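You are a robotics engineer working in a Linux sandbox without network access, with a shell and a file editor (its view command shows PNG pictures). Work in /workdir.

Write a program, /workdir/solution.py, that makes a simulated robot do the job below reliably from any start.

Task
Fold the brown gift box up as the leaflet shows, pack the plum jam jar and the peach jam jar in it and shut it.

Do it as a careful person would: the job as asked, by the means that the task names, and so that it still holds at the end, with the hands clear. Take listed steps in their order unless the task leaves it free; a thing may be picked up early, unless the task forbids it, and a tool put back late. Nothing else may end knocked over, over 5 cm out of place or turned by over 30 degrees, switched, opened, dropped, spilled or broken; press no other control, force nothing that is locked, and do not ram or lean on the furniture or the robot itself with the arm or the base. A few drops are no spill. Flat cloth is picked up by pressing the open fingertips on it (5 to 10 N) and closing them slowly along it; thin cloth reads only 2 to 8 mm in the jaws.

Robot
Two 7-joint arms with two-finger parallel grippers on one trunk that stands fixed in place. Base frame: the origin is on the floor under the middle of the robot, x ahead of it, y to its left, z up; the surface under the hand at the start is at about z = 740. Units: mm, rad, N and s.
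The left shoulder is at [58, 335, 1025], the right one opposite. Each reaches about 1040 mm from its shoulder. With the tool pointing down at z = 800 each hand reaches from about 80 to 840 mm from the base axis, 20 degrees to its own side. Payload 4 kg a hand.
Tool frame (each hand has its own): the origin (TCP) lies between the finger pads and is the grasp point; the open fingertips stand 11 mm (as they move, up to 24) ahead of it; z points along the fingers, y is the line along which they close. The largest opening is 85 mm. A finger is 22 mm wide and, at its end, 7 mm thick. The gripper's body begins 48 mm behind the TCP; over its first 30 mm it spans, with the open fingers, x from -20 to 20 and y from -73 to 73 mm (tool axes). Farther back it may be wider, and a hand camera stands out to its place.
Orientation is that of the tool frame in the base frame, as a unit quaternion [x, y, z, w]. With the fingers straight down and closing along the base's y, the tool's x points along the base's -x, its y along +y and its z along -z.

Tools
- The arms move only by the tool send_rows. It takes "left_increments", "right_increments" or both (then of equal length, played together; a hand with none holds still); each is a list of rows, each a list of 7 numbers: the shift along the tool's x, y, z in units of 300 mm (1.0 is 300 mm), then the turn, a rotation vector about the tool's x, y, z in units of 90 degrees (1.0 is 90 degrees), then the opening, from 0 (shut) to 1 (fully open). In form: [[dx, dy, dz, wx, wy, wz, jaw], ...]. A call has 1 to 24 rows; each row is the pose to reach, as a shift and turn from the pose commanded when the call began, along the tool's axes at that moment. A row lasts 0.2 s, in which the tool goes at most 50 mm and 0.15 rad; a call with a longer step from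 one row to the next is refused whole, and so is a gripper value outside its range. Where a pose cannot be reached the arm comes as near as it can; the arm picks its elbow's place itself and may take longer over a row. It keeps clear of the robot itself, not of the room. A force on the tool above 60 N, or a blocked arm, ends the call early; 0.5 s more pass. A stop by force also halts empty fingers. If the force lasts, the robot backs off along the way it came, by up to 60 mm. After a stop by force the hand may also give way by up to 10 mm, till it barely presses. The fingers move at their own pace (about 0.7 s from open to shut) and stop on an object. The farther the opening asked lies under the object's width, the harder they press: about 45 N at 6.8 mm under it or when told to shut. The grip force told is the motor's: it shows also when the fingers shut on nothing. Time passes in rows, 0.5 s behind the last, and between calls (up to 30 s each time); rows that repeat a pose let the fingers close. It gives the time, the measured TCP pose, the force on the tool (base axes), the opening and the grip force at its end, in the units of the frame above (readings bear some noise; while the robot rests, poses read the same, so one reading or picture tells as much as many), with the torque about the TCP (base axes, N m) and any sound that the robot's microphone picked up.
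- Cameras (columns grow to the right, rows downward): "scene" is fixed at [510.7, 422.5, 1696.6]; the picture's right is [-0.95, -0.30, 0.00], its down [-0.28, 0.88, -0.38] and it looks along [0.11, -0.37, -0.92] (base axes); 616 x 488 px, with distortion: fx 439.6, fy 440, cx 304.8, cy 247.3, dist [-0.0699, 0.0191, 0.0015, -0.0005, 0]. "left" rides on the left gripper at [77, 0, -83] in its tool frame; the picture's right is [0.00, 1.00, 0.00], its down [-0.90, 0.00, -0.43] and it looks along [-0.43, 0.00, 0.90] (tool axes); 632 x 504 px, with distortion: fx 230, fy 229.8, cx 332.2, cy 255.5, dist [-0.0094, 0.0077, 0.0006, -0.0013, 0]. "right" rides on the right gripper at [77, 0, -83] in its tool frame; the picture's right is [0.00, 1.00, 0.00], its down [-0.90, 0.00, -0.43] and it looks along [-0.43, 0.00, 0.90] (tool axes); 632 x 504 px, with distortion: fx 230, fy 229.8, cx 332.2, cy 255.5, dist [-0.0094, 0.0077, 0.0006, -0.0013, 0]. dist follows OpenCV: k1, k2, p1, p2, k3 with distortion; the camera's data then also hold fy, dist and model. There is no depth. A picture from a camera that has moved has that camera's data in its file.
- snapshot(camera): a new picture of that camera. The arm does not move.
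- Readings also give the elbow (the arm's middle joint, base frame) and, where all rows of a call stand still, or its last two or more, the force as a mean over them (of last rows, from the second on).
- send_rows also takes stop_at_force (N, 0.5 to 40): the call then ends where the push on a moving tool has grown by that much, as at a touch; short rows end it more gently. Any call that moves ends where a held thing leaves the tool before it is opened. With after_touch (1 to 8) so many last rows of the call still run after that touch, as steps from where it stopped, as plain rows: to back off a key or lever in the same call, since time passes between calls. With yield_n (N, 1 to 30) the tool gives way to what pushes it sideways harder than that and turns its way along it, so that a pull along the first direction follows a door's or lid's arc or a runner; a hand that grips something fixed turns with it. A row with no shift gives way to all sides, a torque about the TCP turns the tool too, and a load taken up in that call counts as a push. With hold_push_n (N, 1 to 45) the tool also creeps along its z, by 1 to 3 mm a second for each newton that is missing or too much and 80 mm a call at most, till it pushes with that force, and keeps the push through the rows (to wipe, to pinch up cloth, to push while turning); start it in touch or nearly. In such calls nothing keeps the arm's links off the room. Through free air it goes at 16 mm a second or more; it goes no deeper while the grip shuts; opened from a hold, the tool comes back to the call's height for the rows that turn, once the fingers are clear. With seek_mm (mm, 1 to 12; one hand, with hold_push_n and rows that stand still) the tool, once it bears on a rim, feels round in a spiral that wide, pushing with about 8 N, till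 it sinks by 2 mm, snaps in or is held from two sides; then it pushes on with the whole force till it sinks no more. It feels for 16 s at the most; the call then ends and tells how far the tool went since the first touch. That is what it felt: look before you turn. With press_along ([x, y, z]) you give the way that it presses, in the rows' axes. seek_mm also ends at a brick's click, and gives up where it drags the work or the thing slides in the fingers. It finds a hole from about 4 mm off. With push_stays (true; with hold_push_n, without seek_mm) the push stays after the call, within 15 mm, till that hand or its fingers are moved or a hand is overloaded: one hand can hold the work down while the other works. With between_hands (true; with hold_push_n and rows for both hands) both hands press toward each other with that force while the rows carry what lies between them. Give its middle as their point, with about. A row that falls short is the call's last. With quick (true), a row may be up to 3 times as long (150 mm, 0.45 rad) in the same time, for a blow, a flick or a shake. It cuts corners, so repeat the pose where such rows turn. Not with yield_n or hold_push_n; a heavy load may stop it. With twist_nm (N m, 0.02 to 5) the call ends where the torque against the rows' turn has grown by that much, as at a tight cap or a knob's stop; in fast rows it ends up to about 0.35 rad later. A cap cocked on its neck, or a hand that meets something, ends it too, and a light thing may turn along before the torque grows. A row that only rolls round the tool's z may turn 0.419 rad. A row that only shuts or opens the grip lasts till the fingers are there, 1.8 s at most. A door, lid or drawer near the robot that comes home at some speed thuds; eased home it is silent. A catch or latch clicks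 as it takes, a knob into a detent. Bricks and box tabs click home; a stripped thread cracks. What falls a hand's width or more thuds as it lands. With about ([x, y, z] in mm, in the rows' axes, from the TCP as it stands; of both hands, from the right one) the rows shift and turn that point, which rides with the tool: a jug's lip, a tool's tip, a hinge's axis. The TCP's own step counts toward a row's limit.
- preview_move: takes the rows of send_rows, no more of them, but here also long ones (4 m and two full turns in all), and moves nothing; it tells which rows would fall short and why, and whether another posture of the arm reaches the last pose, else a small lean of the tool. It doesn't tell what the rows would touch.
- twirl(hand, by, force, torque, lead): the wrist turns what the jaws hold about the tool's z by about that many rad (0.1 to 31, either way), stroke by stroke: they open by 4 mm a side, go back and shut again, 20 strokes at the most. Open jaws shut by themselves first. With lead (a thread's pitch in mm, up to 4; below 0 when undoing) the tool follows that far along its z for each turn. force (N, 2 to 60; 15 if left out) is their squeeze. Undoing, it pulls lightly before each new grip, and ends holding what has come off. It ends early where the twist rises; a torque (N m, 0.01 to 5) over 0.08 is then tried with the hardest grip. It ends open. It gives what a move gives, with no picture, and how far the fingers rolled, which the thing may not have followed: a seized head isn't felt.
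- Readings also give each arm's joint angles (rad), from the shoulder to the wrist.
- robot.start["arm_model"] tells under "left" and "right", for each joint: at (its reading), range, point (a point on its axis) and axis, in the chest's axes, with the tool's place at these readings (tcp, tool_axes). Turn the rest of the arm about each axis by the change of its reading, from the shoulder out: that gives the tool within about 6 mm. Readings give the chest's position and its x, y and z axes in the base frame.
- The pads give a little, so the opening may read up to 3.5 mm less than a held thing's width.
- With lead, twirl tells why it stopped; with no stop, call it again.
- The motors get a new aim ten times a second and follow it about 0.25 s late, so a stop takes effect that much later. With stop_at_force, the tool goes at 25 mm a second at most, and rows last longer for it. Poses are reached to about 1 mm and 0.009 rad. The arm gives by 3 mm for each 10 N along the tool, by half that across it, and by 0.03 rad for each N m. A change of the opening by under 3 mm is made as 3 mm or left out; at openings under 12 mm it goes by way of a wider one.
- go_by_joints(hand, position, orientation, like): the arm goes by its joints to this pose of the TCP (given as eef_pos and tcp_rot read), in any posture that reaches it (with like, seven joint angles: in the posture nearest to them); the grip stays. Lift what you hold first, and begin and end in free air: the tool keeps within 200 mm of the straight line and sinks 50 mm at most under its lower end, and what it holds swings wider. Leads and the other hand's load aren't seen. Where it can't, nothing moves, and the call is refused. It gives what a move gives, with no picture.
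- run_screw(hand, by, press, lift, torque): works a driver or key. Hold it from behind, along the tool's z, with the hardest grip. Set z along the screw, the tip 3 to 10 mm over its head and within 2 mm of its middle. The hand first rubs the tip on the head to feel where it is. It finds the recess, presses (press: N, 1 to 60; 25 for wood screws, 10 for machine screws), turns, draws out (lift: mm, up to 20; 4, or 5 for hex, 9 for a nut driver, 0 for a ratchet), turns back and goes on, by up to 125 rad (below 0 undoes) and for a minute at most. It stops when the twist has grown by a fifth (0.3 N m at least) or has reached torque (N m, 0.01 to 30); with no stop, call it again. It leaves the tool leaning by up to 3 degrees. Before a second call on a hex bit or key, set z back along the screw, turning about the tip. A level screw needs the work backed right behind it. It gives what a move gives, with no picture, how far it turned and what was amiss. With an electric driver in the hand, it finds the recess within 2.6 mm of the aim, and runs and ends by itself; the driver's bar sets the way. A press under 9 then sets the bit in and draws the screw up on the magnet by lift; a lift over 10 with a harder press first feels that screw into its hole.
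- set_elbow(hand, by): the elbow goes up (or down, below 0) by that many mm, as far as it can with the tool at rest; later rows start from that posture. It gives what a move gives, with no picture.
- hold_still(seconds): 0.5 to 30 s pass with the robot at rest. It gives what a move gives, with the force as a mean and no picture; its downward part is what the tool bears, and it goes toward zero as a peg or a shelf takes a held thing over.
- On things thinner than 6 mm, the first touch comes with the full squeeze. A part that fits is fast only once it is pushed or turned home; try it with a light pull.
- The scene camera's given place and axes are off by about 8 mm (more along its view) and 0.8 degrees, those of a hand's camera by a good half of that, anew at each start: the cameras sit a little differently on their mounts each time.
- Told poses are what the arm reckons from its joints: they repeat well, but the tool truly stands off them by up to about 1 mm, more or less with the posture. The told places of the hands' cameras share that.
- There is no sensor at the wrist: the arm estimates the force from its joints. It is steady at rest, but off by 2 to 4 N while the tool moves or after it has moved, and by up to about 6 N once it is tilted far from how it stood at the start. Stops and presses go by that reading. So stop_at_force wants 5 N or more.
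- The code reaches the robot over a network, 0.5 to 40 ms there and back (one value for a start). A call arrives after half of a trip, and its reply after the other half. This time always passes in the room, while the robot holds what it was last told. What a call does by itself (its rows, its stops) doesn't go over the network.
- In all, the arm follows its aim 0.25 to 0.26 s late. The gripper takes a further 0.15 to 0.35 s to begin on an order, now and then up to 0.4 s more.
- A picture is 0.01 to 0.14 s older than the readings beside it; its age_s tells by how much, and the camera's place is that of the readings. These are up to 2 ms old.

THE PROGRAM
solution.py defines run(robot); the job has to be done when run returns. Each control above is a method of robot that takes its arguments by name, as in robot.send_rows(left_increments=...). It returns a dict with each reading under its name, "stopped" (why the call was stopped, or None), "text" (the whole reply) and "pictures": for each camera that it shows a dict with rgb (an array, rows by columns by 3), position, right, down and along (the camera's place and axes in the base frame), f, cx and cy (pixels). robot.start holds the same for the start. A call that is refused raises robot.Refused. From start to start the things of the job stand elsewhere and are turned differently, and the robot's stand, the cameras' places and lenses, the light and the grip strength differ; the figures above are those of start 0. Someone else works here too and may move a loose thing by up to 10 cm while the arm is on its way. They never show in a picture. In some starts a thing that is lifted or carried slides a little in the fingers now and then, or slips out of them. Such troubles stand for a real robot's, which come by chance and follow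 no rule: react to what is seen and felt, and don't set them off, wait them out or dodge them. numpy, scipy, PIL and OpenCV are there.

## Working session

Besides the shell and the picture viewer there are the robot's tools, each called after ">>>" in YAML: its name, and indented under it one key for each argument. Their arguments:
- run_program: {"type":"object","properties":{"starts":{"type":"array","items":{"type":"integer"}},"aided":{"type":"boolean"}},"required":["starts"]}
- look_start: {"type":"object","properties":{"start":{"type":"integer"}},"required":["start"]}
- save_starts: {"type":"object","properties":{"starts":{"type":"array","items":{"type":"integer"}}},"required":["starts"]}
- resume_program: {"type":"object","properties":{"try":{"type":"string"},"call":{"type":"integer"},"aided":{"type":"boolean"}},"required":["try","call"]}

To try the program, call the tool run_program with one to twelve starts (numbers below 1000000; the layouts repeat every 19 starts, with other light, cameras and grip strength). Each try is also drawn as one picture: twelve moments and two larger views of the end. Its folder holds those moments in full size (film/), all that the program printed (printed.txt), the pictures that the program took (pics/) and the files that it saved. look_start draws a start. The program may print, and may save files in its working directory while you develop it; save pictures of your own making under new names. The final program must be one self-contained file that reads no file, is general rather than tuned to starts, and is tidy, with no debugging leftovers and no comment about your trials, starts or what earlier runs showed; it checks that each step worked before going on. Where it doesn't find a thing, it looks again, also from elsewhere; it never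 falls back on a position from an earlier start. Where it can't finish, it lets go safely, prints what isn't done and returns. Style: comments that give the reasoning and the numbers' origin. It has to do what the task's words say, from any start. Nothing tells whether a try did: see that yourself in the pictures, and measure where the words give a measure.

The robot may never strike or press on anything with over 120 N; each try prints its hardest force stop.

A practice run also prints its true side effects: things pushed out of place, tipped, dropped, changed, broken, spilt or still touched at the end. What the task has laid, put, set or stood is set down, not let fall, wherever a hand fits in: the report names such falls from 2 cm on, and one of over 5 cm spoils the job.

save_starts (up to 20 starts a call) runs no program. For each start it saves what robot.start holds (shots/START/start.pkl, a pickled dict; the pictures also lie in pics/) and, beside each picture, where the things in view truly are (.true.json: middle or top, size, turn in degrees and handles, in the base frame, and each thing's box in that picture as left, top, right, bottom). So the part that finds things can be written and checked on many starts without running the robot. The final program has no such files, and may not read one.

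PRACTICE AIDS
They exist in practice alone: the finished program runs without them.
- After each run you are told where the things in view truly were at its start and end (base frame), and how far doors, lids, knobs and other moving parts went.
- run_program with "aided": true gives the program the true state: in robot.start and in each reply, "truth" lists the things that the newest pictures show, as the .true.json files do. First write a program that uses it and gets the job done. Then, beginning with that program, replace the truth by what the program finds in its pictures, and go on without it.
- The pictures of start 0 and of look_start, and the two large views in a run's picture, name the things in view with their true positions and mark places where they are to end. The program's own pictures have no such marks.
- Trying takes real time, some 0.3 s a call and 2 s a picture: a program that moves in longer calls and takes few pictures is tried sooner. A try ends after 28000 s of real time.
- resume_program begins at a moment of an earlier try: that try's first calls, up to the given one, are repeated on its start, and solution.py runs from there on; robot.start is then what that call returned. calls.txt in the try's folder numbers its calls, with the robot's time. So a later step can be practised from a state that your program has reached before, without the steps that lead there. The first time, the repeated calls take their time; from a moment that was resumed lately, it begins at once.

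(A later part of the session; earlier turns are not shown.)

```bash
cd /workdir && ls -la src dev && cat src/a_geom.py src/b_box.py
```

```text
dev:
total 260
drwxr-xr-x 2 agent agent  4096 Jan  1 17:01 .
drwxr-xr-x 9 agent agent  4096 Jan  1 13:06 ..
-rw-r--r-- 1 agent agent  1125 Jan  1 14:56 b.py
-rw-r--r-- 1 agent agent  2272 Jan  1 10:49 box.py
-rw-r--r-- 1 agent agent  3197 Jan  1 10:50 chk.py
-rw-r--r-- 1 agent agent   574 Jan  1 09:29 e1.py
-rw-r--r-- 1 agent agent   881 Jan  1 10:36 e10.py
-rw-r--r-- 1 agent agent   190 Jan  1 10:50 e11.py
-rw-r--r-- 1 agent agent   154 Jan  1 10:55 e12.py
-rw-r--r-- 1 agent agent   272 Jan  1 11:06 e13.py
-rw-r--r-- 1 agent agent   125 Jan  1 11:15 e14.py
-rw-r--r-- 1 agent agent   247 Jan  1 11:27 e15.py
-rw-r--r-- 1 agent agent   636 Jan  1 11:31 e16.py
-rw-r--r-- 1 agent agent   538 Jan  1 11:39 e17.py
-rw-r--r-- 1 agent agent   279 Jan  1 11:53 e18.py
-rw-r--r-- 1 agent agent   821 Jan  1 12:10 e19.py
-rw-r--r-- 1 agent agent   910 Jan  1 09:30 e2.py
-rw-r--r-- 1 agent agent  1258 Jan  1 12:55 e20.py
-rw-r--r-- 1 agent agent  1307 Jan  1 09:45 e3.py
-rw-r--r-- 1 agent agent  1056 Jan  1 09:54 e4.py
-rw-r--r-- 1 agent agent  1579 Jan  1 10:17 e5.py
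-rw-r--r-- 1 agent agent  1922 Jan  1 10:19 e6.py
-rw-r--r-- 1 agent agent  2313 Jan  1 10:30 e7.py
-rw-r--r-- 1 agent agent  1171 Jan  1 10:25 e8.py
-rw-r--r-- 1 agent agent   960 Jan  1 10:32 e9.py
-rw-r--r-- 1 agent agent  1126 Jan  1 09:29 geo.py
-rwxr-xr-x 1 agent agent   175 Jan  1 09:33 last.sh
-rw-r--r-- 1 agent agent  4736 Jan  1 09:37 lib0.py
-rw-r--r-- 1 agent agent 15240 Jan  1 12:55 lib1.py
-rw-r--r-- 1 agent agent   826 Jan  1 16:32 m.py
-rwxr-xr-x 1 agent agent   504 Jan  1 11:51 mk.py
-rw-r--r-- 1 agent agent  6186 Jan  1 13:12 mock.py
-rw-r--r-- 1 agent agent   400 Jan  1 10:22 s1.py
-rw-r--r-- 1 agent agent  3547 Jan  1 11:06 s2.py
-rw-r--r-- 1 agent agent  4182 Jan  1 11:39 s3.py
-rw-r--r-- 1 agent agent  3922 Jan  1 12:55 s4.py
-rw-r--r-- 1 agent agent  2351 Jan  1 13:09 sw.py
-rw-r--r-- 1 agent agent   810 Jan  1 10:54 t1.py
-rw-r--r-- 1 agent agent   407 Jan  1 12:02 t2.py
-rw-r--r-- 1 agent agent   755 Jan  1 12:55 t3.py
-rw-r--r-- 1 agent agent   558 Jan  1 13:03 t4.py
-rw-r--r-- 1 agent agent   956 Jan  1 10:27 t_comp.py
-rw-r--r-- 1 agent agent  1087 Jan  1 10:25 t_ik.py
-rw-r--r-- 1 agent agent   652 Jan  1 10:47 t_rect.py
-rw-r--r-- 1 agent agent   685 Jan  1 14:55 tr.py
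-rw-r--r-- 1 agent agent  1465 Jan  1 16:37 v.py
-rw-r--r-- 1 agent agent  1132 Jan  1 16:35 v1.py
-rw-r--r-- 1 agent agent   298 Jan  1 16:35 v2.py
-rw-r--r-- 1 agent agent   673 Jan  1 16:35 v3.py
-rw-r--r-- 1 agent agent  2234 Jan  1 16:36 v4.py
-rw-r--r-- 1 agent agent  2289 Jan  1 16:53 v5.py
-rw-r--r-- 1 agent agent  1987 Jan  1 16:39 v6.py
-rw-r--r-- 1 agent agent   979 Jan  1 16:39 v7.py
-rw-r--r-- 1 agent agent   975 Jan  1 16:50 v8.py
-rw-r--r-- 1 agent agent  1505 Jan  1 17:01 v9.py
-rw-r--r-- 1 agent agent  1432 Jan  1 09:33 vis.py
-rw-r--r-- 1 agent agent    28 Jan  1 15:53 x1.py
-rw-r--r-- 1 agent agent   624 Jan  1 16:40 x2.py
-rw-r--r-- 1 agent agent   521 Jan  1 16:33 z1.py

src:
total 80
drwxr-xr-x 2 agent agent  4096 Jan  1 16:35 .
drwxr-xr-x 9 agent agent  4096 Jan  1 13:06 ..
-rw-r--r-- 1 agent agent  3600 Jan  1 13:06 a_geom.py
-rw-r--r-- 1 agent agent  2539 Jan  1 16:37 b_box.py
-rw-r--r-- 1 agent agent 13585 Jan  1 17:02 c_fit.py
-rw-r--r-- 1 agent agent 10202 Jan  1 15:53 d_rig.py
-rw-r--r-- 1 agent agent 24522 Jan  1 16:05 e_job.py
-rw-r--r-- 1 agent agent  8282 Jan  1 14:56 z_dev.py
"""Fold the gift box as its leaflet shows, pack the two jam jars and shut the lid.

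One hand holds the card while the other folds. After every fold a free hand looks at the box, a
model of the hinged panels is fitted to the picture, and a fold that fell short is made again.

Lengths are in mm, angles in degrees, forces in N. The box's own frame has its origin under the
middle of the bottom panel, X to the right, Y from the front wall to the lid, z up from the table.
"""
import cv2
import numpy as np
from scipy.optimize import least_squares
from scipy.spatial.transform import Rotation

HANDS = ('left', 'right')
SIDE = {'left': -1, 'right': 1}
OTHER = {'left': 'right', 'right': 'left'}
TABLE = 740.0
UP, DOWN = np.array([0., 0., 1.]), np.array([0., 0., -1.])
FRONT, BACK = np.array([0., -1., 0.]), np.array([0., 1., 0.])
RIGHT = np.array([1., 0., 0.])


class Missed(Exception):
    """A stroke did not go as planned; another attempt may."""


class Stuck(Exception):
    """The job cannot go on."""


# ---------------------------------------------------------------------------------- geometry

def vec(*v):
    return np.array(v if len(v) > 1 else v[0], float)


def unit(v):
    return vec(v) / np.linalg.norm(v)


def sind(a):
    return np.sin(np.radians(a))


def cosd(a):
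    return np.cos(np.radians(a))


def rotation(rotvec):
    return cv2.Rodrigues(vec(rotvec))[0]


def turn(axis, angle):
    return rotation(unit(axis) * np.radians(angle))


def steps(a, b, size):
    """Values from a (left out) to b, at most `size` apart."""
    return np.linspace(a, b, int(abs(b - a) / size) + 2)[1:]


def axes(z, x):
    """Tool axes with the fingers along z and the camera on the side of x."""
    z = unit(z)
    x = unit(vec(x) - z * (vec(x) @ z))
    return np.column_stack([x, np.cross(z, x), z])


def lean(ax, ay):
    """Direction of fingers that point down from a wrist leaning by ax toward X and ay toward Y."""
    a = np.hypot(ax, ay)
    return DOWN if a < 1e-9 else -vec(sind(a) * ax / a, sind(a) * ay / a, cosd(a))


def tip_ahead(jaw):
    """How far the fingertips stand ahead of the TCP. They swing on 57 mm links: 11 open, 24 shut."""
    return np.sqrt(57 ** 2 - (jaw / 2 - 5.5) ** 2) - 32.7


class Pose:
    """Place of the TCP, tool axes and jaw opening."""

    def __init__(self, p, R, jaw):
        self.p, self.R, self.jaw = vec(p), np.array(R), float(jaw)

    def moved(self, shift):
        return Pose(self.p + shift, self.R, self.jaw)

    def back(self, distance):
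        return self.moved(-distance * self.R[:, 2])

    def opened(self, jaw):
        return Pose(self.p, self.R, jaw)

    def about(self, point, axis, angle):
        T = turn(axis, angle)
        return Pose(point + T @ (self.p - point), T @ self.R, self.jaw)


class Frame:
    """A frame on the table. At yaw -90 its Y points away from the robot."""

    def __init__(self, x, y, yaw=-90.0):
        self.origin, self.yaw, self.R = vec(x, y, TABLE), yaw, turn(UP, yaw)

    def world(self, points):
        return self.origin + vec(points) @ self.R.T

    def local(self, points):
        return (vec(points) - self.origin) @ self.R

    def tip(self, at, z, x, jaw=0, finger=None):
        """Pose with the point between the fingertips at `at`, or the pad's end of the finger
        that lies on the side `finger`. All arguments are in this frame."""
        R = axes(z, x)
        offset = vec(0, 0, tip_ahead(jaw))
        if finger is not None:
            offset[1] = np.sign(R[:, 1] @ finger) * jaw / 2
        return Pose(self.world(vec(at) - R @ offset), self.R @ R, jaw)


# ------------------------------------------------------------------------- the box's panels

CARD = 3.0                          # thickness; the creases lie in the middle of it
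JAR_RADIUS, JAR_HEIGHT = 24.0, 46.0


def symmetric(half):
    return half + [(-x, y) for x, y in half[::-1]]


def cut_out():
    """name: (parent, a point of the crease, the way the flat panel leads from it, outline).
    Measured on the flat blank. Panels that come in pairs are named (kind, side)."""
    corner = [(57 + 20 * cosd(a), 257 + 20 * sind(a)) for a in (0, 30, 60, 90)]
    ear = [(90, 56.5), (134, 56.5), (138, 60), (138, 98.3), (115, 112.2), (90, 114)]
    wing = [(82.3, 119), (96.5, 122.7), (112.7, 133.5), (125, 147.7), (135, 164.5), (135, 195.5),
            (82.3, 213.3)]
    panels = {
        'base': (None, (0, 0), (0, 1), symmetric([(93, -54), (93, 54)])),
        'front': ('base', (0, -54), (0, -1), symmetric([(90, -54), (90, -115.5)])),
        'back': ('base', (0, 54), (0, 1), symmetric([(90, 54), (90, 117)])),
        'lid': ('back', (0, 117), (0, 1), symmetric([(82.3, 117), (82.3, 221.5)])),
        'tuck': ('lid', (0, 221.5), (0, 1), symmetric([(77, 221.5)] + corner))}
    for s in (-1, 1):
        for kind, parent, (x, y), outline in (
                ('front ear', 'front', (90, -54), [(x, -y) for x, y in ear]),
                ('back ear', 'back', (90, 54), ear),
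                ('wing', 'lid', (82.3, 117), wing),
                ('outer', 'base', (93, 0), [(93, -55), (156.3, -55), (156.3, 55), (93, 55)]),
                ('top', ('outer', s), (156.3, 0), [(156.3, -51), (163, -51), (163, 51), (156.3, 51)]),
                ('inner', ('top', s), (163, 0), [(163, -51), (222, -48), (222, 48), (163, 51)])):
            panels[kind, s] = (parent, (s * x, y), (s, 0), [(s * x, y) for x, y in outline])
    return panels


PANELS = cut_out()


def placement(name, folds):
    """Rotation and shift that take a panel from the flat blank to its place under these folds."""
    parent, at, way, _ = PANELS[name]
    if parent is None:
        return np.eye(3), np.zeros(3)
    R, shift = placement(parent, folds)
    hinge = vec(*at, CARD / 2)
    T = turn((way[1], -way[0], 0), folds.get(name, 0))
    return R @ T, shift + R @ (hinge - T @ hinge)


def crease(name, folds):
    """A point of the panel's crease, the way the panel leads from it, and its inside's normal."""
    R, shift = placement(name, folds)
    _, at, way, _ = PANELS[name]
    return R @ vec(*at, CARD / 2) + shift, R @ vec(*way, 0), R[:, 2]
```

```bash
cd /workdir && cat src/c_fit.py
```

```text
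# --------------------------------------------------------------- fitting the box to pictures

# How card differs from the table in a picture's two channels, and how much such steps scatter.
LEVEL_CARD, UPRIGHT_CARD, SCATTER = vec(0.08, 0.22), vec(0.28, -0.25), vec(0.06, 0.12)


class View:
    """A picture freed of lens distortion, in two channels: tan, log(red / blue), and light,
    log(brightness). Steps in them do not depend on a camera's gain or colour cast. `mount` is
    how the camera sits off its told place: a shift and a turn in its own axes."""

    def __init__(self, picture, mount):
        self.mount = mount
        self.K = vec([picture['f'], 0, picture['cx']], [0, picture['fy'], picture['cy']], [0, 0, 1])
        self.position = vec(picture['position'])
        self.R = vec([picture[k] for k in ('right', 'down', 'along')]).T
        self.rgb = cv2.undistort(np.float32(picture['rgb']), self.K, vec(picture['dist'])) + 4
        channels = np.log(np.dstack([self.rgb[..., 0] / self.rgb[..., 2], self.rgb.mean(2)]))
        self.channels = cv2.GaussianBlur(channels, (0, 0), 0.7)
        self.blurred = cv2.GaussianBlur(channels, (0, 0), 1.6)
        self.wood = self.bare_wood()
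        # From 1 to -1: how much a pixel looks like upright card, or like level card in full light.
        # Grey things may be hands that hide the card, and count neither way.
        tan, light = np.moveaxis(self.channels - self.wood, 2, 0)
        self.upright = np.tanh((tan - 0.15 * light - 0.13) / 0.05) * (tan > -0.15)
        self.lit = np.tanh((light + np.minimum(tan, 0.1) - 0.15) / 0.1) * (tan > -0.15) / 2

    def bare_wood(self):
        """Over the middle of the table, dark hands apart, most pixels show wood; more of the rest
        show card, which is more tan, than grey things."""
        pixels = grid(range(4, self.rgb.shape[1], 8), range(4, self.rgb.shape[0], 8), 1)
        spots = self.meet(pixels[..., :2], TABLE)
        tan, light = read(self.blurred, pixels[..., :2])[(np.abs(spots - (570, 100, TABLE)) < (150, 450, 1)).all(-1)].T
        bright = light > np.percentile(light, 80) - 0.5
        wood = np.percentile(tan[bright], 40)
        return vec(wood, np.median(light[bright & (np.abs(tan - wood) < 0.03)]))

    @property
    def eye(self):
        return self.position + self.R @ self.mount[:3]

    @property
    def matrix(self):
        return self.R @ rotation(np.radians(self.mount[3:])) @ self.K.T

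    def project(self, points):
        p = (points - self.eye) @ self.matrix
        return p[..., :2] / np.maximum(p[..., 2:], 1e-3)

    def meet(self, pixels, z):
        """Where the rays through these pixels come down to this height."""
        rays = np.insert(pixels, 2, 1, -1) @ np.linalg.inv(self.matrix)
        return self.eye + rays * (z - self.eye[2]) / np.minimum(rays[..., 2:], -1e-3)


def grid(xs, ys, z):
    return np.dstack(np.broadcast_arrays(vec(xs)[:, None], vec(ys), z))


def read(image, pixels):
    """An image's values at a table of pixels; not a number outside it."""
    return cv2.remap(image, np.float32(pixels), None, cv2.INTER_LINEAR, borderValue=(np.nan,) * 4)


class Outline:
    """Points 6 mm apart round all panels of the flat blank, and the panels' borders as lines."""

    def __init__(self):
        rows, self.borders = [], np.zeros((len(PANELS), 10, 3))
        for k, (_, _, _, corners) in enumerate(PANELS.values()):
            corners = vec(corners)
            for i, (a, b) in enumerate(zip(corners, np.roll(corners, -1, 0))):
                out = unit((b - a)[::-1] * (1, -1))
                out *= np.sign(out @ (a - corners.mean(0)))
                self.borders[k, i] = *out, -out @ a
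                n = int(np.linalg.norm(b - a) / 6)
                rows += [(k, *(a + (b - a) * (j + 1) / (n + 1)), *out) for j in range(n)]
        rows = vec(rows)
        self.panel = rows[:, 0].astype(int)
        self.points = np.c_[rows[:, 1:3], np.full(len(rows), CARD / 2)]
        self.outward = np.c_[rows[:, 3:], np.zeros(len(rows))]


OUTLINE = Outline()


def placements(box, folds):
    """Rotations and shifts of all panels, in the base frame."""
    Rs, shifts = zip(*[placement(name, folds) for name in PANELS])
    return box.R @ vec(Rs), box.world(shifts)


def placed(places, panel, points):
    return np.einsum('nij,nj->ni', places[0][panel], points) + places[1][panel]


class Edges:
    """The points of the outline at which a camera ought to see a step, and those steps."""

    def __init__(self, view, places):
        (Rs, shifts), panel = places, OUTLINE.panel
        eyes = np.einsum('pji,pj->pi', Rs, view.eye - shifts) - CARD / 2 * UP

        def seen_beside(offset):
            """Which panel the ray past each point meets first (-1: none), and how far along."""
            rays = (placed(places, panel, OUTLINE.points + offset * OUTLINE.outward) - view.eye) @ Rs
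            depth = -eyes[:, None, 2] / (rays[..., 2] + 1e-9)
            hits = eyes[:, None] + depth[..., None] * rays + UP
            within = (OUTLINE.borders @ hits.transpose(0, 2, 1)).max(1) <= 0
            depth = np.where(within & (depth > 0), depth, np.inf)
            return np.where(np.isfinite(depth.min(0)), depth.argmin(0), -1), depth.min(0)

        facing = np.sign(eyes[:, 2])
        level = np.clip(facing * Rs[:, 2, 2], 0, 1)[:, None]
        looks = np.vstack([UPRIGHT_CARD + level * (LEVEL_CARD - UPRIGHT_CARD), [0, 0]])
        behind, depth = seen_beside(2)
        step = (looks[panel] - looks[behind]) / SCATTER
        strength = np.linalg.norm(step, axis=1)
        # Inside corners are left out (depth under 1): soft shadows blur them.
        keep = (seen_beside(-2)[0] == panel) & (strength > 1) & (depth > 1)

        self.view, self.panel = view, panel[keep]
        # Where a dark cut edge shows beside an upright face, the step lies at the far face.
        cut_shows = ((eyes[panel] - OUTLINE.points) * OUTLINE.outward).sum(1) > 0
        cut_dark = (Rs[panel, 2] * OUTLINE.outward).sum(1) < 0.7
        face = facing[panel] * np.where(cut_shows & cut_dark & (level[panel, 0] < 0.7), -1, 1)
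        self.points = (OUTLINE.points + CARD / 2 * face[:, None] * UP)[keep]
        self.keep, self.cut = keep, cut_shows[keep]
        self.mix = step[keep] / SCATTER / strength[keep, None] ** 2
        self.pixels = view.project(self.placed(places))
        outward = OUTLINE.outward[keep]
        along, out = [view.project(placed(places, self.panel, self.points + d)) - self.pixels
                      for d in (np.cross(outward, UP), outward)]
        length = np.linalg.norm(along, axis=1) + 1e-9
        across = along[:, ::-1] * (1, -1) / length[:, None]
        width = (across * out).sum(1)
        self.across = across * np.sign(width)[:, None]
        # Foreshortened edges and faces that are seen edge-on count for less.
        inside = ((self.pixels > 3) & (self.pixels < vec(view.rgb.shape[1::-1]) - 4)).all(1)
        self.worth = np.minimum(length / 0.7, 1) * np.minimum(np.abs(width) / 0.1, 1) * inside

    def placed(self, places):
        return placed(places, self.panel, self.points)

    def response(self, image, pixels, width):
        """The steps across sets of pixels, as shares of those foreseen."""
        inner, outer = [read(image, pixels + s * width * self.across) for s in (-1, 1)]
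        return np.nan_to_num(((inner - outer) * self.mix).sum(-1))

    def votes(self, pixels=None):
        """Up to 1 for a point that lies within some 3 pixels of its step, else 0 or less."""
        pixels = self.pixels[None] if pixels is None else pixels
        return np.tanh(2 * self.response(self.view.blurred, pixels, 2.5))

    def match(self, reach):
        """Looks across each point for its step. Gives the pixels found, and their weights."""
        offsets = np.arange(-reach, reach + 0.1, 0.25)[:, None]
        response = self.response(self.view.channels, self.pixels + offsets[..., None] * self.across, 1)
        nearest = (np.tanh(2 * response) * np.exp(-0.5 * (offsets / reach) ** 2)).argmax(0)
        response *= np.abs(offsets - offsets[nearest, 0]) <= 2
        peak = response.max(0)
        mass = np.maximum(response - 0.7 * peak, 1e-12)
        found = (mass * offsets).sum(0) / mass.sum(0)
        sure = np.clip((peak - 0.12) / 0.25, 0, 1) * (np.abs(found) < reach - 0.5)
        return self.pixels + found[:, None] * self.across, sure * self.worth


def cover(view, places):
    """How well the picture suits the faces that are drawn over it, in pixels. Card that lies on
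    the table may be lit or in shadow, where it looks like upright card."""
    drawn = np.zeros(view.lit.shape, np.uint8)
    faces = [(np.c_[corners, np.full(len(corners), CARD / 2)] @ R.T + shift, R[:, 2])
             for (_, _, _, corners), R, shift in zip(PANELS.values(), *places)]
    for corners, normal in sorted(faces, key=lambda face: face[0][:, 2].mean()):
        level = normal[2] * np.sign(normal @ (view.eye - corners[0])) > 0.8
        kind = 1 if not level else 2 if corners[:, 2].min() > TABLE + 20 else 3
        pixels = np.clip(view.project(corners), -2000, 2000)
        cv2.fillConvexPoly(drawn, np.int32(16 * pixels), kind, shift=4)
    lying = drawn == 3
    return (view.upright[drawn == 1].sum() + view.lit[drawn == 2].sum()
            + np.maximum(view.upright[lying], view.lit[lying]).sum())


def agreement(views, box, folds):
    """Points that find their step count for a guess, those that find none count against it.
    Each stands for some 40 pixels of area."""
    places = placements(box, folds)
    return sum((e.votes()[0] - 0.3) @ e.worth + cover(e.view, places) / 40
               for e in (Edges(view, places) for view in views))


def share_seen(views, box, folds, names=PANELS):
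    """The share of these panels' edges that the pictures bear out."""
    found = total = 1e-9
    for view in views:
        edges = Edges(view, placements(box, folds))
        worth = edges.worth * np.isin(edges.panel, [list(PANELS).index(name) for name in names])
        found, total = found + (edges.votes()[0] > 0.35) @ worth, total + worth.sum()
    return found / total


def search_place(views, box, folds, reach, turns, pitch=5, unsure=()):
    """Tries all places on a grid round `box`. Panels that hang on `unsure` folds are left out."""
    def certain(name):
        return name is None or (name not in unsure and certain(PANELS[name][0]))

    offsets = np.arange(-reach, reach + 1, pitch)
    shifts = vec([(x, y, 0) for x in offsets for y in offsets])
    best = -np.inf, box
    for angle in turns:
        frame = Frame(*box.origin[:2], box.yaw + angle)
        places, score = placements(frame, folds), 0
        for view in views:
            edges = Edges(view, places)
            worth = edges.worth * vec([certain(name) for name in PANELS])[edges.panel]
            score += edges.votes(view.project(edges.placed(places) + shifts[:, None])) @ worth
        found = score.max(), Frame(*(frame.origin + shifts[score.argmax()])[:2], frame.yaw)
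        best = max(best, found, key=lambda entry: entry[0])
    return best[1]


def search_folds(views, box, folds, expected):
    """Sweeps these folds through the angles at which they can rest, from where they were and from
    where they are expected. A fold that is hidden comes out as expected."""
    def score(guess):
        return agreement(views, box, guess) - sum(min(abs(guess[name] - angle) / 6, 5)
                                                  for name, angle in expected.items())

    results = []
    for guess in ({**folds, **expected}, folds)[:len(expected)]:
        for name in list(expected) * min(2, len(expected)):
            angles = range(0, 93, 3) if PANELS[name][0] == 'base' else range(-30, 102, 3)
            guess = max([guess] + [{**guess, name: a} for a in angles], key=score)
        results.append(guess)
    return max(results, key=score)


def refine(views, box, folds, leeway, reaches, mounts=()):
    """Least squares on the distances to the steps found. `leeway` names the folds that are fitted,
    and how far each may be off. The `mounts` are fitted in place."""
    def state(x):
        for k, mount in enumerate(mounts):
            mount[:] = x[3 + len(leeway) + 6 * k:][:6]
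        return Frame(*x[:3]), {**folds, **dict(zip(leeway, x[3:]))}

    def misses(x):
        places = placements(*state(x))
        return np.concatenate([((e.view.project(e.placed(places)) - found) * e.across).sum(1)
                               for e, (found, _) in zip(edges, matches)])

    x = np.concatenate([[*box.origin[:2], box.yaw], [folds[name] for name in leeway], *mounts])
    guess = np.r_[x[:3 + len(leeway)], np.zeros(6 * len(mounts))]
    stiffness = np.r_[20, 20, 10, list(leeway.values()), [5, 5, 7, 0.45, 0.45, 0.45] * len(mounts)] ** -2.0
    for reach in reaches:
        edges = [Edges(view, placements(*state(x))) for view in views]
        matches = [e.match(reach) for e in edges]
        slopes = np.column_stack([(misses(x + nudge) - misses(x - nudge)) / 0.1
                                  for nudge in 0.05 * np.eye(len(x))])
        for _ in range(5):
            miss = misses(x)
            # Neighbouring points err alike, so each counts as good to 1.5 pixels only.
            weight = np.concatenate([m[1] for m in matches]) / 1.5 ** 2 / (1 + (4 * miss / reach) ** 2)
            x = x - np.linalg.solve((slopes.T * weight) @ slopes + np.diag(stiffness),
                                    (slopes.T * weight) @ miss + stiffness * (x - guess))
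    return state(x)
```

```bash
cd /workdir && cat src/d_rig.py src/z_dev.py dev/b.py
```

```text
# ------------------------------------------------------------------------------------ motion

def line(a, b, step=45):
    """Rows from pose a to pose b, within the limits of 50 mm and 0.15 rad a row."""
    rotvec = Rotation.from_matrix(a.R.T @ b.R).as_rotvec()
    n = int(max(np.linalg.norm(b.p - a.p) / step, np.linalg.norm(rotvec) / 0.14) * 0.999) + 1
    return [Pose(a.p + (b.p - a.p) * k / n, a.R @ rotation(rotvec * k / n), b.jaw)
            for k in range(1, n + 1)]


def angle_between(A, B):
    return np.arccos(np.clip((np.trace(A.T @ B) - 1) / 2, -1, 1))


def best_swivel(hand, pose):
    """Where the elbow leaves the wrist most room. The left arm works close to its shoulder and
    holds its elbow out. The right one reaches across; it holds its elbow in, unless its camera
    faces the robot, which would bring the last joint to its stop."""
    outward = np.degrees(np.arcsin(SIDE[hand] * pose.R[1, 2]))
    if hand == 'left':
        return 45 + 0.6 * outward
    return 15 if pose.R[0, 0] < -0.5 else -20 + 0.4 * outward


class Arm:
    """An arm's kinematics in the base frame, from robot.start['arm_model']."""

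    def __init__(self, start, hand):
        model = start['arm_model'][hand]
        chest, origin = vec(start['chest axes']), vec(start['chest position'])
        self.at, (self.low, self.high) = vec(model['at']), vec(model['range']).T
        self.points, self.axes = vec(model['point']) @ chest + origin, vec(model['axis']) @ chest
        self.tcp, self.R = vec(model['tcp']) @ chest + origin, (vec(model['tool_axes']) @ chest).T
        self.side = SIDE[hand]

    def forward(self, joints):
        """TCP, tool axes, Jacobian, and the places of the joints."""
        R, shift, points, axes_now = np.eye(3), np.zeros(3), [], []
        for point, axis, angle in zip(self.points, self.axes, joints - self.at):
            points.append(R @ point + shift)
            axes_now.append(R @ axis)
            T = rotation(axes_now[-1] * angle)
            R, shift = T @ R, T @ (shift - points[-1]) + points[-1]
        p, points, axes_now = R @ self.tcp + shift, vec(points), vec(axes_now)
        return p, R @ self.R, np.hstack([np.cross(axes_now, p - points), axes_now]).T, points

    def swivel(self, joints):
        """How far the elbow is swung outward from straight up, about shoulder and wrist."""
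        shoulder, elbow, wrist = self.forward(joints)[3][[1, 3, 5]]
        way = unit(wrist - shoulder)
        up = unit(UP - way * way[2])
        outward = np.cross(way, up) * self.side
        return np.degrees(np.arctan2((elbow - shoulder) @ outward, (elbow - shoulder) @ up))

    def posture(self, pose, swivel, joints):
        """Joint angles that reach the pose with this swivel, by Newton steps from `joints`."""
        for _ in range(40):
            p, R, jacobian, _ = self.forward(joints)
            now = self.swivel(joints)
            miss = np.r_[pose.p - p, 300 * Rotation.from_matrix(pose.R @ R.T).as_rotvec(),
                         5 * (swivel - now)]
            if np.abs(miss).max() < 0.3:
                break
            slope = [(self.swivel(joints + nudge) - now) / 1e-4 for nudge in 1e-4 * np.eye(7)[:3]]
            M = np.vstack([jacobian[:3], 300 * jacobian[3:], 5 * np.r_[slope, np.zeros(4)]])
            step = np.linalg.solve(M.T @ M + 4 * np.eye(7), M.T @ miss)
            joints = joints + step * min(1, 0.4 / np.abs(step).max())
        return joints

    def usual_posture(self, pose, swivel, joints):
        """The same with the wrist bent the usual way, and within the joints' ranges."""
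        joints = self.posture(pose, swivel, joints)
        if joints[5] < 0:
            joints = joints * (1, 1, 1, 1, 1, -1, 1) + (0, 0, 0, 0, np.pi, 0, np.pi)
        joints[:6] = (joints[:6] + np.pi) % (2 * np.pi) - np.pi
        joints[6] = (joints[6] + 2.4) % (2 * np.pi) - 2.4
        return joints


class Rig:
    """Drives both hands by poses in the base frame, and remembers what each was last told."""

    def __init__(self, robot):
        self.robot, self.now, self.clicks = robot, robot.start, 0
        self.arms = {h: Arm(robot.start, h) for h in HANDS}
        self.aim = {h: self.pose(h) for h in HANDS}

    def pose(self, hand):
        R = Rotation.from_quat(self.now[hand + '_tcp_rot']).as_matrix()
        return Pose(self.now[hand + '_eef_pos'], R, min(85, self.opening(hand)))

    def opening(self, hand):
        return self.now[hand + '_opening']

    def force(self, hand):
        return vec(self.now[hand + '_force'])

    def joints(self, hand):
        return vec(self.now[hand + '_joint angles'])

    def note(self, reply):
        self.now = reply
        self.clicks += reply['text'].count('click')

    def send(self, paths, **options):
        """One call. Returns why it ended early, or None."""
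        for hand, path in paths.items():
            a = self.aim[hand]
            options[hand + '_increments'] = [
                np.r_[a.R.T @ (q.p - a.p) / 300,
                      Rotation.from_matrix(a.R.T @ q.R).as_rotvec() / (np.pi / 2),
                      np.clip(q.jaw / 85, 0, 1)].tolist() for q in path]
        try:
            self.note(self.robot.send_rows(**options))
        except self.robot.Refused as refusal:
            return f'refused: {refusal}'
        why = self.now['stopped']
        for hand in HANDS:
            if hand in paths:
                self.aim[hand] = paths[hand][-1]
            # After a stop, and where it fell short, a hand counts from where it stands.
            if self.now['stopped'] or f'{hand} hand out of reach' in self.now['text']:
                self.aim[hand] = self.pose(hand).opened(self.aim[hand].jaw)
                why = why or f'the {hand} hand is out of reach'
        return why

    def play(self, paths, **options):
        """Plays rows of any number. Card that slides along the pads stops a call as a lost load
        would; such a call is taken up again at the row it had come to."""
        resumed = 0
        while any(paths.values()):
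            n = min(24, max(map(len, paths.values())))
            paths = {h: path + [(path or [self.aim[h]])[-1]] * (n - len(path))
                     for h, path in paths.items()}
            why = self.send({h: path[:n] for h, path in paths.items()}, **options)
            if why and 'left the tool' in why and resumed < 4 and not self.carrying:
                resumed += 1
                row = min(n, int(why.split('row ')[1].split()[0]))
                paths = {h: line(self.aim[h], path[row - 1]) + path[row:]
                         for h, path in paths.items()}
            elif why:
                raise Missed(why)
            else:
                paths = {h: path[n:] for h, path in paths.items()}

    carrying = False

    def route(self, hand, way, step=45, start=None):
        rows = [start or self.aim[hand]]
        for pose in way:
            rows += line(rows[-1], pose, step)
        return rows[1:]

    def go(self, hand, *way, step=45, **options):
        self.play({hand: self.route(hand, way, step)}, **options)

    def transit(self, hand, a, b, outward=False):
        """Rows for a long move. The tool turns as it would if all joints moved evenly, so that none
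        runs into its stop. The TCP goes straight, early on the way out and late on the way in:
        the hand does most of its turning away from the box."""
        arm, first = self.arms[hand], self.joints(hand)
        change = arm.usual_posture(b, best_swivel(hand, b), first) - first
        for n in range(int(np.linalg.norm(b.p - a.p) / 23) + 1, 70):
            turns = [a.R] + [arm.forward(first + change * k / n)[1] for k in range(1, n)] + [b.R]
            if max(map(angle_between, turns, turns[1:])) < 0.139:
                break
        parts = np.clip(np.linspace(0, 2, n + 1) - (not outward), 0, 1)
        way = [Pose(a.p + (b.p - a.p) * part, R, b.jaw) for part, R in zip(parts, turns)]
        return self.route(hand, way[1:], 47, a)

    def approach(self, goals, back=60):
        """From free air to a point behind each goal, and slowly in along the fingers."""
        for hand in goals:
            self.place_elbow(hand)
        self.play({h: self.transit(h, self.aim[h], goal.back(back)) for h, goal in goals.items()})
        for hand in goals:
            self.place_elbow(hand)
        if back:
            self.play({h: line(self.aim[h], goal, 15) for h, goal in goals.items()})

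    def wait(self, seconds):
        self.note(self.robot.hold_still(seconds=seconds))

    def loaded(self, hand, pose, force):
        """The aim at which a hand that is held back at `pose` exerts `force`. The arm gives in
        its joints (rad per N mm, big and small motors) and by 0.2 to 0.33 mm/N in its wrist."""
        jacobian = self.arms[hand].forward(self.joints(hand))[2]
        give = jacobian @ (np.repeat([0.96e-6, 1.75e-6], [4, 3]) * (jacobian[:3].T @ force))
        z = pose.R[:, 2]
        return Pose(pose.p + give[:3] + 0.2 * force + 0.13 * z * (z @ force),
                    rotation(give[3:]) @ pose.R, pose.jaw)

    def place_elbow(self, hand):
        """The elbow drifts as the hand moves about. It is brought back by the joints, in steps
        that are small enough to keep the tool within a centimetre of its place."""
        arm, pose = self.arms[hand], self.aim[hand]
        now, swivel = arm.swivel(self.joints(hand)), best_swivel(hand, pose)
        if abs(swivel - now) < 25:
            return
        change = arm.posture(pose, swivel, self.joints(hand)) - self.joints(hand)
        stray = np.linalg.norm(arm.forward(self.joints(hand) + change / 2)[0] - pose.p)
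        for between in np.linspace(now, swivel, int(np.sqrt(stray / 10)) + 2)[1:]:
            like = arm.posture(pose, between, self.joints(hand))
            if (like < arm.low).any() or (like > arm.high).any():
                return
            try:
                self.note(self.robot.go_by_joints(
                    hand=hand, position=pose.p.tolist(), like=like.tolist(),
                    orientation=Rotation.from_matrix(pose.R).as_quat().tolist()))
            except self.robot.Refused:
                return



# ======== development aids
import pickle, json, time, os
np.set_printoptions(suppress=True, linewidth=220, precision=1)
NAMES = {'front wall': 'front', 'back wall': 'back', 'lid': 'lid', 'tuck flap': 'tuck'}
for _h, _s in SIDE.items():
    NAMES.update({_h + ' front ear': ('front ear', _s), _h + ' back ear': ('back ear', _s), _h + ' lid wing': ('wing', _s),
                  _h + ' outer wall': ('outer', _s), _h + ' wall top': ('top', _s), _h + ' inner wall': ('inner', _s)})
def short(n): return n.upper()[:3] if isinstance(n, str) else 'lr'[n[1] > 0] + ''.join(w[0] for w in n[0].split()).upper()
def show(folds): return ' '.join('%s=%.0f' % (short(n), a) for n, a in folds.items() if abs(a) > 2.5)
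def true_state(truths, folds, box=None):
    T = {t['name'].replace('brown gift box', '').strip(): t for L in truths for t in L}
    seen = {NAMES[k]: t['now'] for k, t in T.items() if k in NAMES}
    hidden = set()
    for n in seen:
        while PANELS[n][0] != 'base':
            n = PANELS[n][0]
            if n not in seen: hidden.add(n)
    hidden = sorted(hidden, key=str); folds = {**folds, **seen}
    def res(v):
        B = Frame(*v[:3]); f = {**folds, **dict(zip(hidden, v[3:]))}; r = []
        for k, t in T.items():
            if k in NAMES:
                p, out, nrm = crease(NAMES[k], f); ax = B.R @ np.cross(out, nrm); p = B.world(p)
                R, sh = placement(NAMES[k], f); o = vec(PANELS[NAMES[k]][3]); mid = B.world(R @ vec(*(o.min(0) + o.max(0)) / 2, 1.5) + sh)
                r += [np.cross(vec(t['pivot']) - p, ax), 40 * np.cross(ax, t['axis']), 0.05 * (mid - t['centre'])]
        if '' in T: r += [(B.origin - T['']['centre'])[:2], [(v[2] - T['']['yaw']) * .7]]
        return np.concatenate(r + [1e-3 * (v[3:] - [folds.get(n, 0) for n in hidden])])
    if '' in T or (box and len(seen) > 2):
        v0 = [*T['']['centre'][:2], T['']['yaw']] if '' in T else [*box.origin[:2], box.yaw]
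        fit = min((least_squares(res, v0 + [g if g else folds.get(n, 0) for n in hidden]) for g in (0, 45, 90)), key=lambda f: round(f.cost, 2))
        box = Frame(*fit.x[:3]); seen.update(zip(hidden, fit.x[3:]))
    jars = {k: vec(t['centre']) for k, t in T.items() if 'jar' in k and 'goal' not in k}
    return box, seen, jars
LAYOUT = [(523,163,390,815),(499,26,345,770),(539,201,340,785),(572,196,400,875),(482,148,355,755),(602,122,390,850),(532,122,335,805),(561,184,410,890),(462,11,355,840),(558,132,365,850),(415,189,245,705),(610,213,410,845),(551,-33,410,920),(517,136,360,815),(496,129,345,810),(559,3,410,885),(502,161,340,815),(518,139,345,815),(558,70,330,770)]
class Spy:
    """counts calls, keeps every picture with the readings"""
    def __init__(s, robot): s.robot = robot; s.start = robot.start; s.Refused = robot.Refused; s.n = 0; s.last = robot.start; s.shots = []
    def __getattr__(s, name):
        f = getattr(s.robot, name)
        def call(**kw):
            r = f(**kw); s.n += 1
            if name == 'snapshot':
                s.shots.append({k: v for k, v in {**s.last, **r}.items() if k != 'text'}); return r
            s.last = r
            for l in r['text'].splitlines():
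                if not l.startswith(('stops so far', 't:', 'left_', 'right_', 'chest', 'left joints', 'right joints', 'truth')): print('   NOTE[%d]' % s.n, l[:130])
            TRACE.append((s.n, name, r['t'], {k: r[k] for k in r if k.startswith(('left_', 'right_'))}))
            return r
        return call
TRACE = []
class TrueEyes:
    def __init__(s, robot, rig):
        s.robot, s.rig = robot, rig; s.folds = {n: 0. for n in PANELS if n != 'base'}; s.jars = {}; s.box = None
    def take(s, cams, tag, changed=()):
        s.robot.shots = []
        for c in cams: s.robot.snapshot(camera=c)
        shots = s.robot.shots + ([{k: v for k, v in s.robot.start.items() if k != 'text'}] if tag == 'survey' else [])
        prior = (s.box and (*s.box.origin[:2], s.box.yaw), dict(s.folds))
        box, seen, jars = true_state([r['truth'] for r in shots[::-1]], s.folds, s.box)
        s.box = box or s.box; s.folds.update(seen); s.jars.update(jars)
        for n in changed:
            if n not in seen and not (tag == 'look' and len(changed) == 2 and changed[0][0] == 'front ear'): s.folds[n] = 88.
        pickle.dump(dict(shots=shots, tag=tag, changed=changed, prior=prior, box=(*s.box.origin[:2], s.box.yaw), folds=dict(s.folds), seen=seen, jars=dict(s.jars)), open('look_%03d.pkl' % s.robot.n, 'wb'))
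        print('  look[%d] t=%.0f %s (%.1f %.1f %.1f) %s | unseen %s | sw %s' % (s.robot.n, s.robot.last['t'], ''.join(c[0] for c in cams), *s.box.origin[:2], s.box.yaw, show(s.folds), [short(n) for n in changed if n not in seen], [round(s.rig.arms[h].swivel(s.rig.joints(h))) for h in HANDS]))
    def survey(s):
        s.take(['left', 'right', 'scene'], 'survey')
        s.edge, s.foot = min(LAYOUT, key=lambda l: np.hypot(*(s.box.origin[:2] - l[:2])))[2:]
    def calibrate(s): s.take(HANDS, 'calibrate')
    def look(s, hands, changed): s.take(hands, 'look', changed)
    def home(s):
        x = min(max(470, s.edge + 140), s.foot - 290, 500)
        return Frame(x if x >= s.edge + 135 else min(x, s.edge + 98), 225, -88)
    def workplace(s): return Frame(np.clip(s.edge + 130, 495, 525), 225, -90)
    def way_home(s):
        a, b = s.box, s.home(); A, B = vec(*a.origin[:2], a.yaw), vec(*b.origin[:2], b.yaw)
        return [Frame(*(A + (B - A) * (f, min(1, 2 * f), f))) for f in np.linspace(0, 1, 17)]
    def jar_at(s, x): return any(np.linalg.norm(s.box.local(c)[:2] - (x, 0)) < 25 for c in s.jars.values())
    def next_jar(s):
        if s.rig.aim['right'].jaw < 80: s.take(['right'], 'jar')
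        return min((c for c in s.jars.values() if np.abs(s.box.local(c)[:2]).max() > 90), key=lambda c: -c[1])[:2]
if STUB: Eyes = TrueEyes

def run(robot):
    spy = Spy(robot); first = 0
    if RESUME:
        import base64
        state = pickle.loads(base64.b64decode(RESUME)); spy.start = {**state['start'], **robot.start}
    job = Job(spy)
    def pack(o):
        if isinstance(o, Pose): return ('Pose', o.p, o.R, o.jaw)
        if isinstance(o, Frame): return ('Frame', *o.origin[:2], o.yaw)
        if isinstance(o, dict): return {k: pack(v) for k, v in o.items()}
        if isinstance(o, (list, tuple)): return type(o)(pack(v) for v in o)
        return o
    def unpack(o):
        if isinstance(o, tuple) and o and isinstance(o[0], str) and o[0] in ('Pose', 'Frame'): return {'Pose': Pose, 'Frame': Frame}[o[0]](*o[1:])
        if isinstance(o, dict): return {k: unpack(v) for k, v in o.items()}
        if isinstance(o, (list, tuple)): return type(o)(unpack(v) for v in o)
        return o
    if RESUME:
        first = state['step']; spy.n = state['n']; job.rig.aim = unpack(state['aim']); job.holding = unpack(state['holding']); job.perched = state['perched']; job.eyes.__dict__.update(unpack(state['eyes']))
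        if state.get('fresh'): job.rig.aim.update({h: job.rig.pose(h) for h in job.perched})
    def save(name, k):
        pickle.dump(dict(step=k, n=spy.n, aim=pack(job.rig.aim), holding=pack(job.holding), perched=job.perched, start={k: spy.start[k] for k in ('arm_model', 'chest axes', 'chest position')},
                         eyes=pack({k: v for k, v in job.eyes.__dict__.items() if k not in ('robot', 'rig', 'views')})), open('state_%s.pkl' % name, 'wb'))
    plain = job.look
    def look(*a): plain(*a); save('c%d' % spy.n, k)
    job.look = look
    try:
        for k, step in list(enumerate(STEPS))[first:LAST]:
            print('STEP', k, step.__name__, '[%d] t=%s' % (spy.n, spy.last['t']))
            save(k, k)
            step(job)
        print('DONE', spy.last['t'], 'clicks', job.rig.clicks)
    except (Stuck, Missed) as why:
        print('FAILED', repr(why), '[%d]' % spy.n)
    finally:
        pickle.dump(TRACE, open('trace.pkl', 'wb'))


def probe(job, tag, cam='scene'):
    r = job.rig.robot.snapshot(camera=cam); box, seen, jars = true_state([r['truth']], job.eyes.folds, job.box); now = job.rig.now
    print('   probe[%d] %s (%.1f %.1f %.1f)' % (job.rig.robot.n, tag, *box.origin[:2], box.yaw), show(seen), '|', *['%s F%s o%.1f z%.1f' % (h[0], np.round(now[h + '_force']).tolist(), now[h + '_opening'], now[h + '_eef_pos'][2] - 740) for h in HANDS])
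#!/usr/bin/env python3
# b.py [-s (stub eyes)] [-r run step] [-l last] [-f final] [-x extra]
import argparse,glob,base64,pickle,os
ap=argparse.ArgumentParser(); ap.add_argument('-s',action='store_true'); ap.add_argument('-f',action='store_true'); ap.add_argument('-r',nargs=2); ap.add_argument('-k'); ap.add_argument('-l',type=int,default=99); ap.add_argument('-x'); ap.add_argument('-o',default='/workdir/solution.py')
a=ap.parse_args(); res=None
if a.r:
    f=sorted(glob.glob('/workdir/runs/%s*/state_%s.pkl'%tuple(a.r)),key=len)[0]; raw=open(f,'rb').read()
    if a.k:
        st=pickle.loads(raw); L=pickle.load(open(os.path.dirname(f)+'/look_%03d.pkl'%int(a.k),'rb')); st['n']=int(a.k); st['eyes']['box']=('Frame',*L['box']); st['eyes']['folds']=L['folds']; st['fresh']=True; raw=pickle.dumps(st)
    res=base64.b64encode(raw).decode(); print(f,'call',pickle.loads(raw)['n'])
src=''.join(open(f).read() for f in sorted(glob.glob('/workdir/src/[a-e]_*.py')))
if not a.f: src+='\nSTUB=%r; LAST=%d; RESUME=%r\n'%(a.s,a.l,res)+open('/workdir/src/z_dev.py').read()+(open(a.x).read() if a.x else '')
open(a.o,'w').write(src)
```

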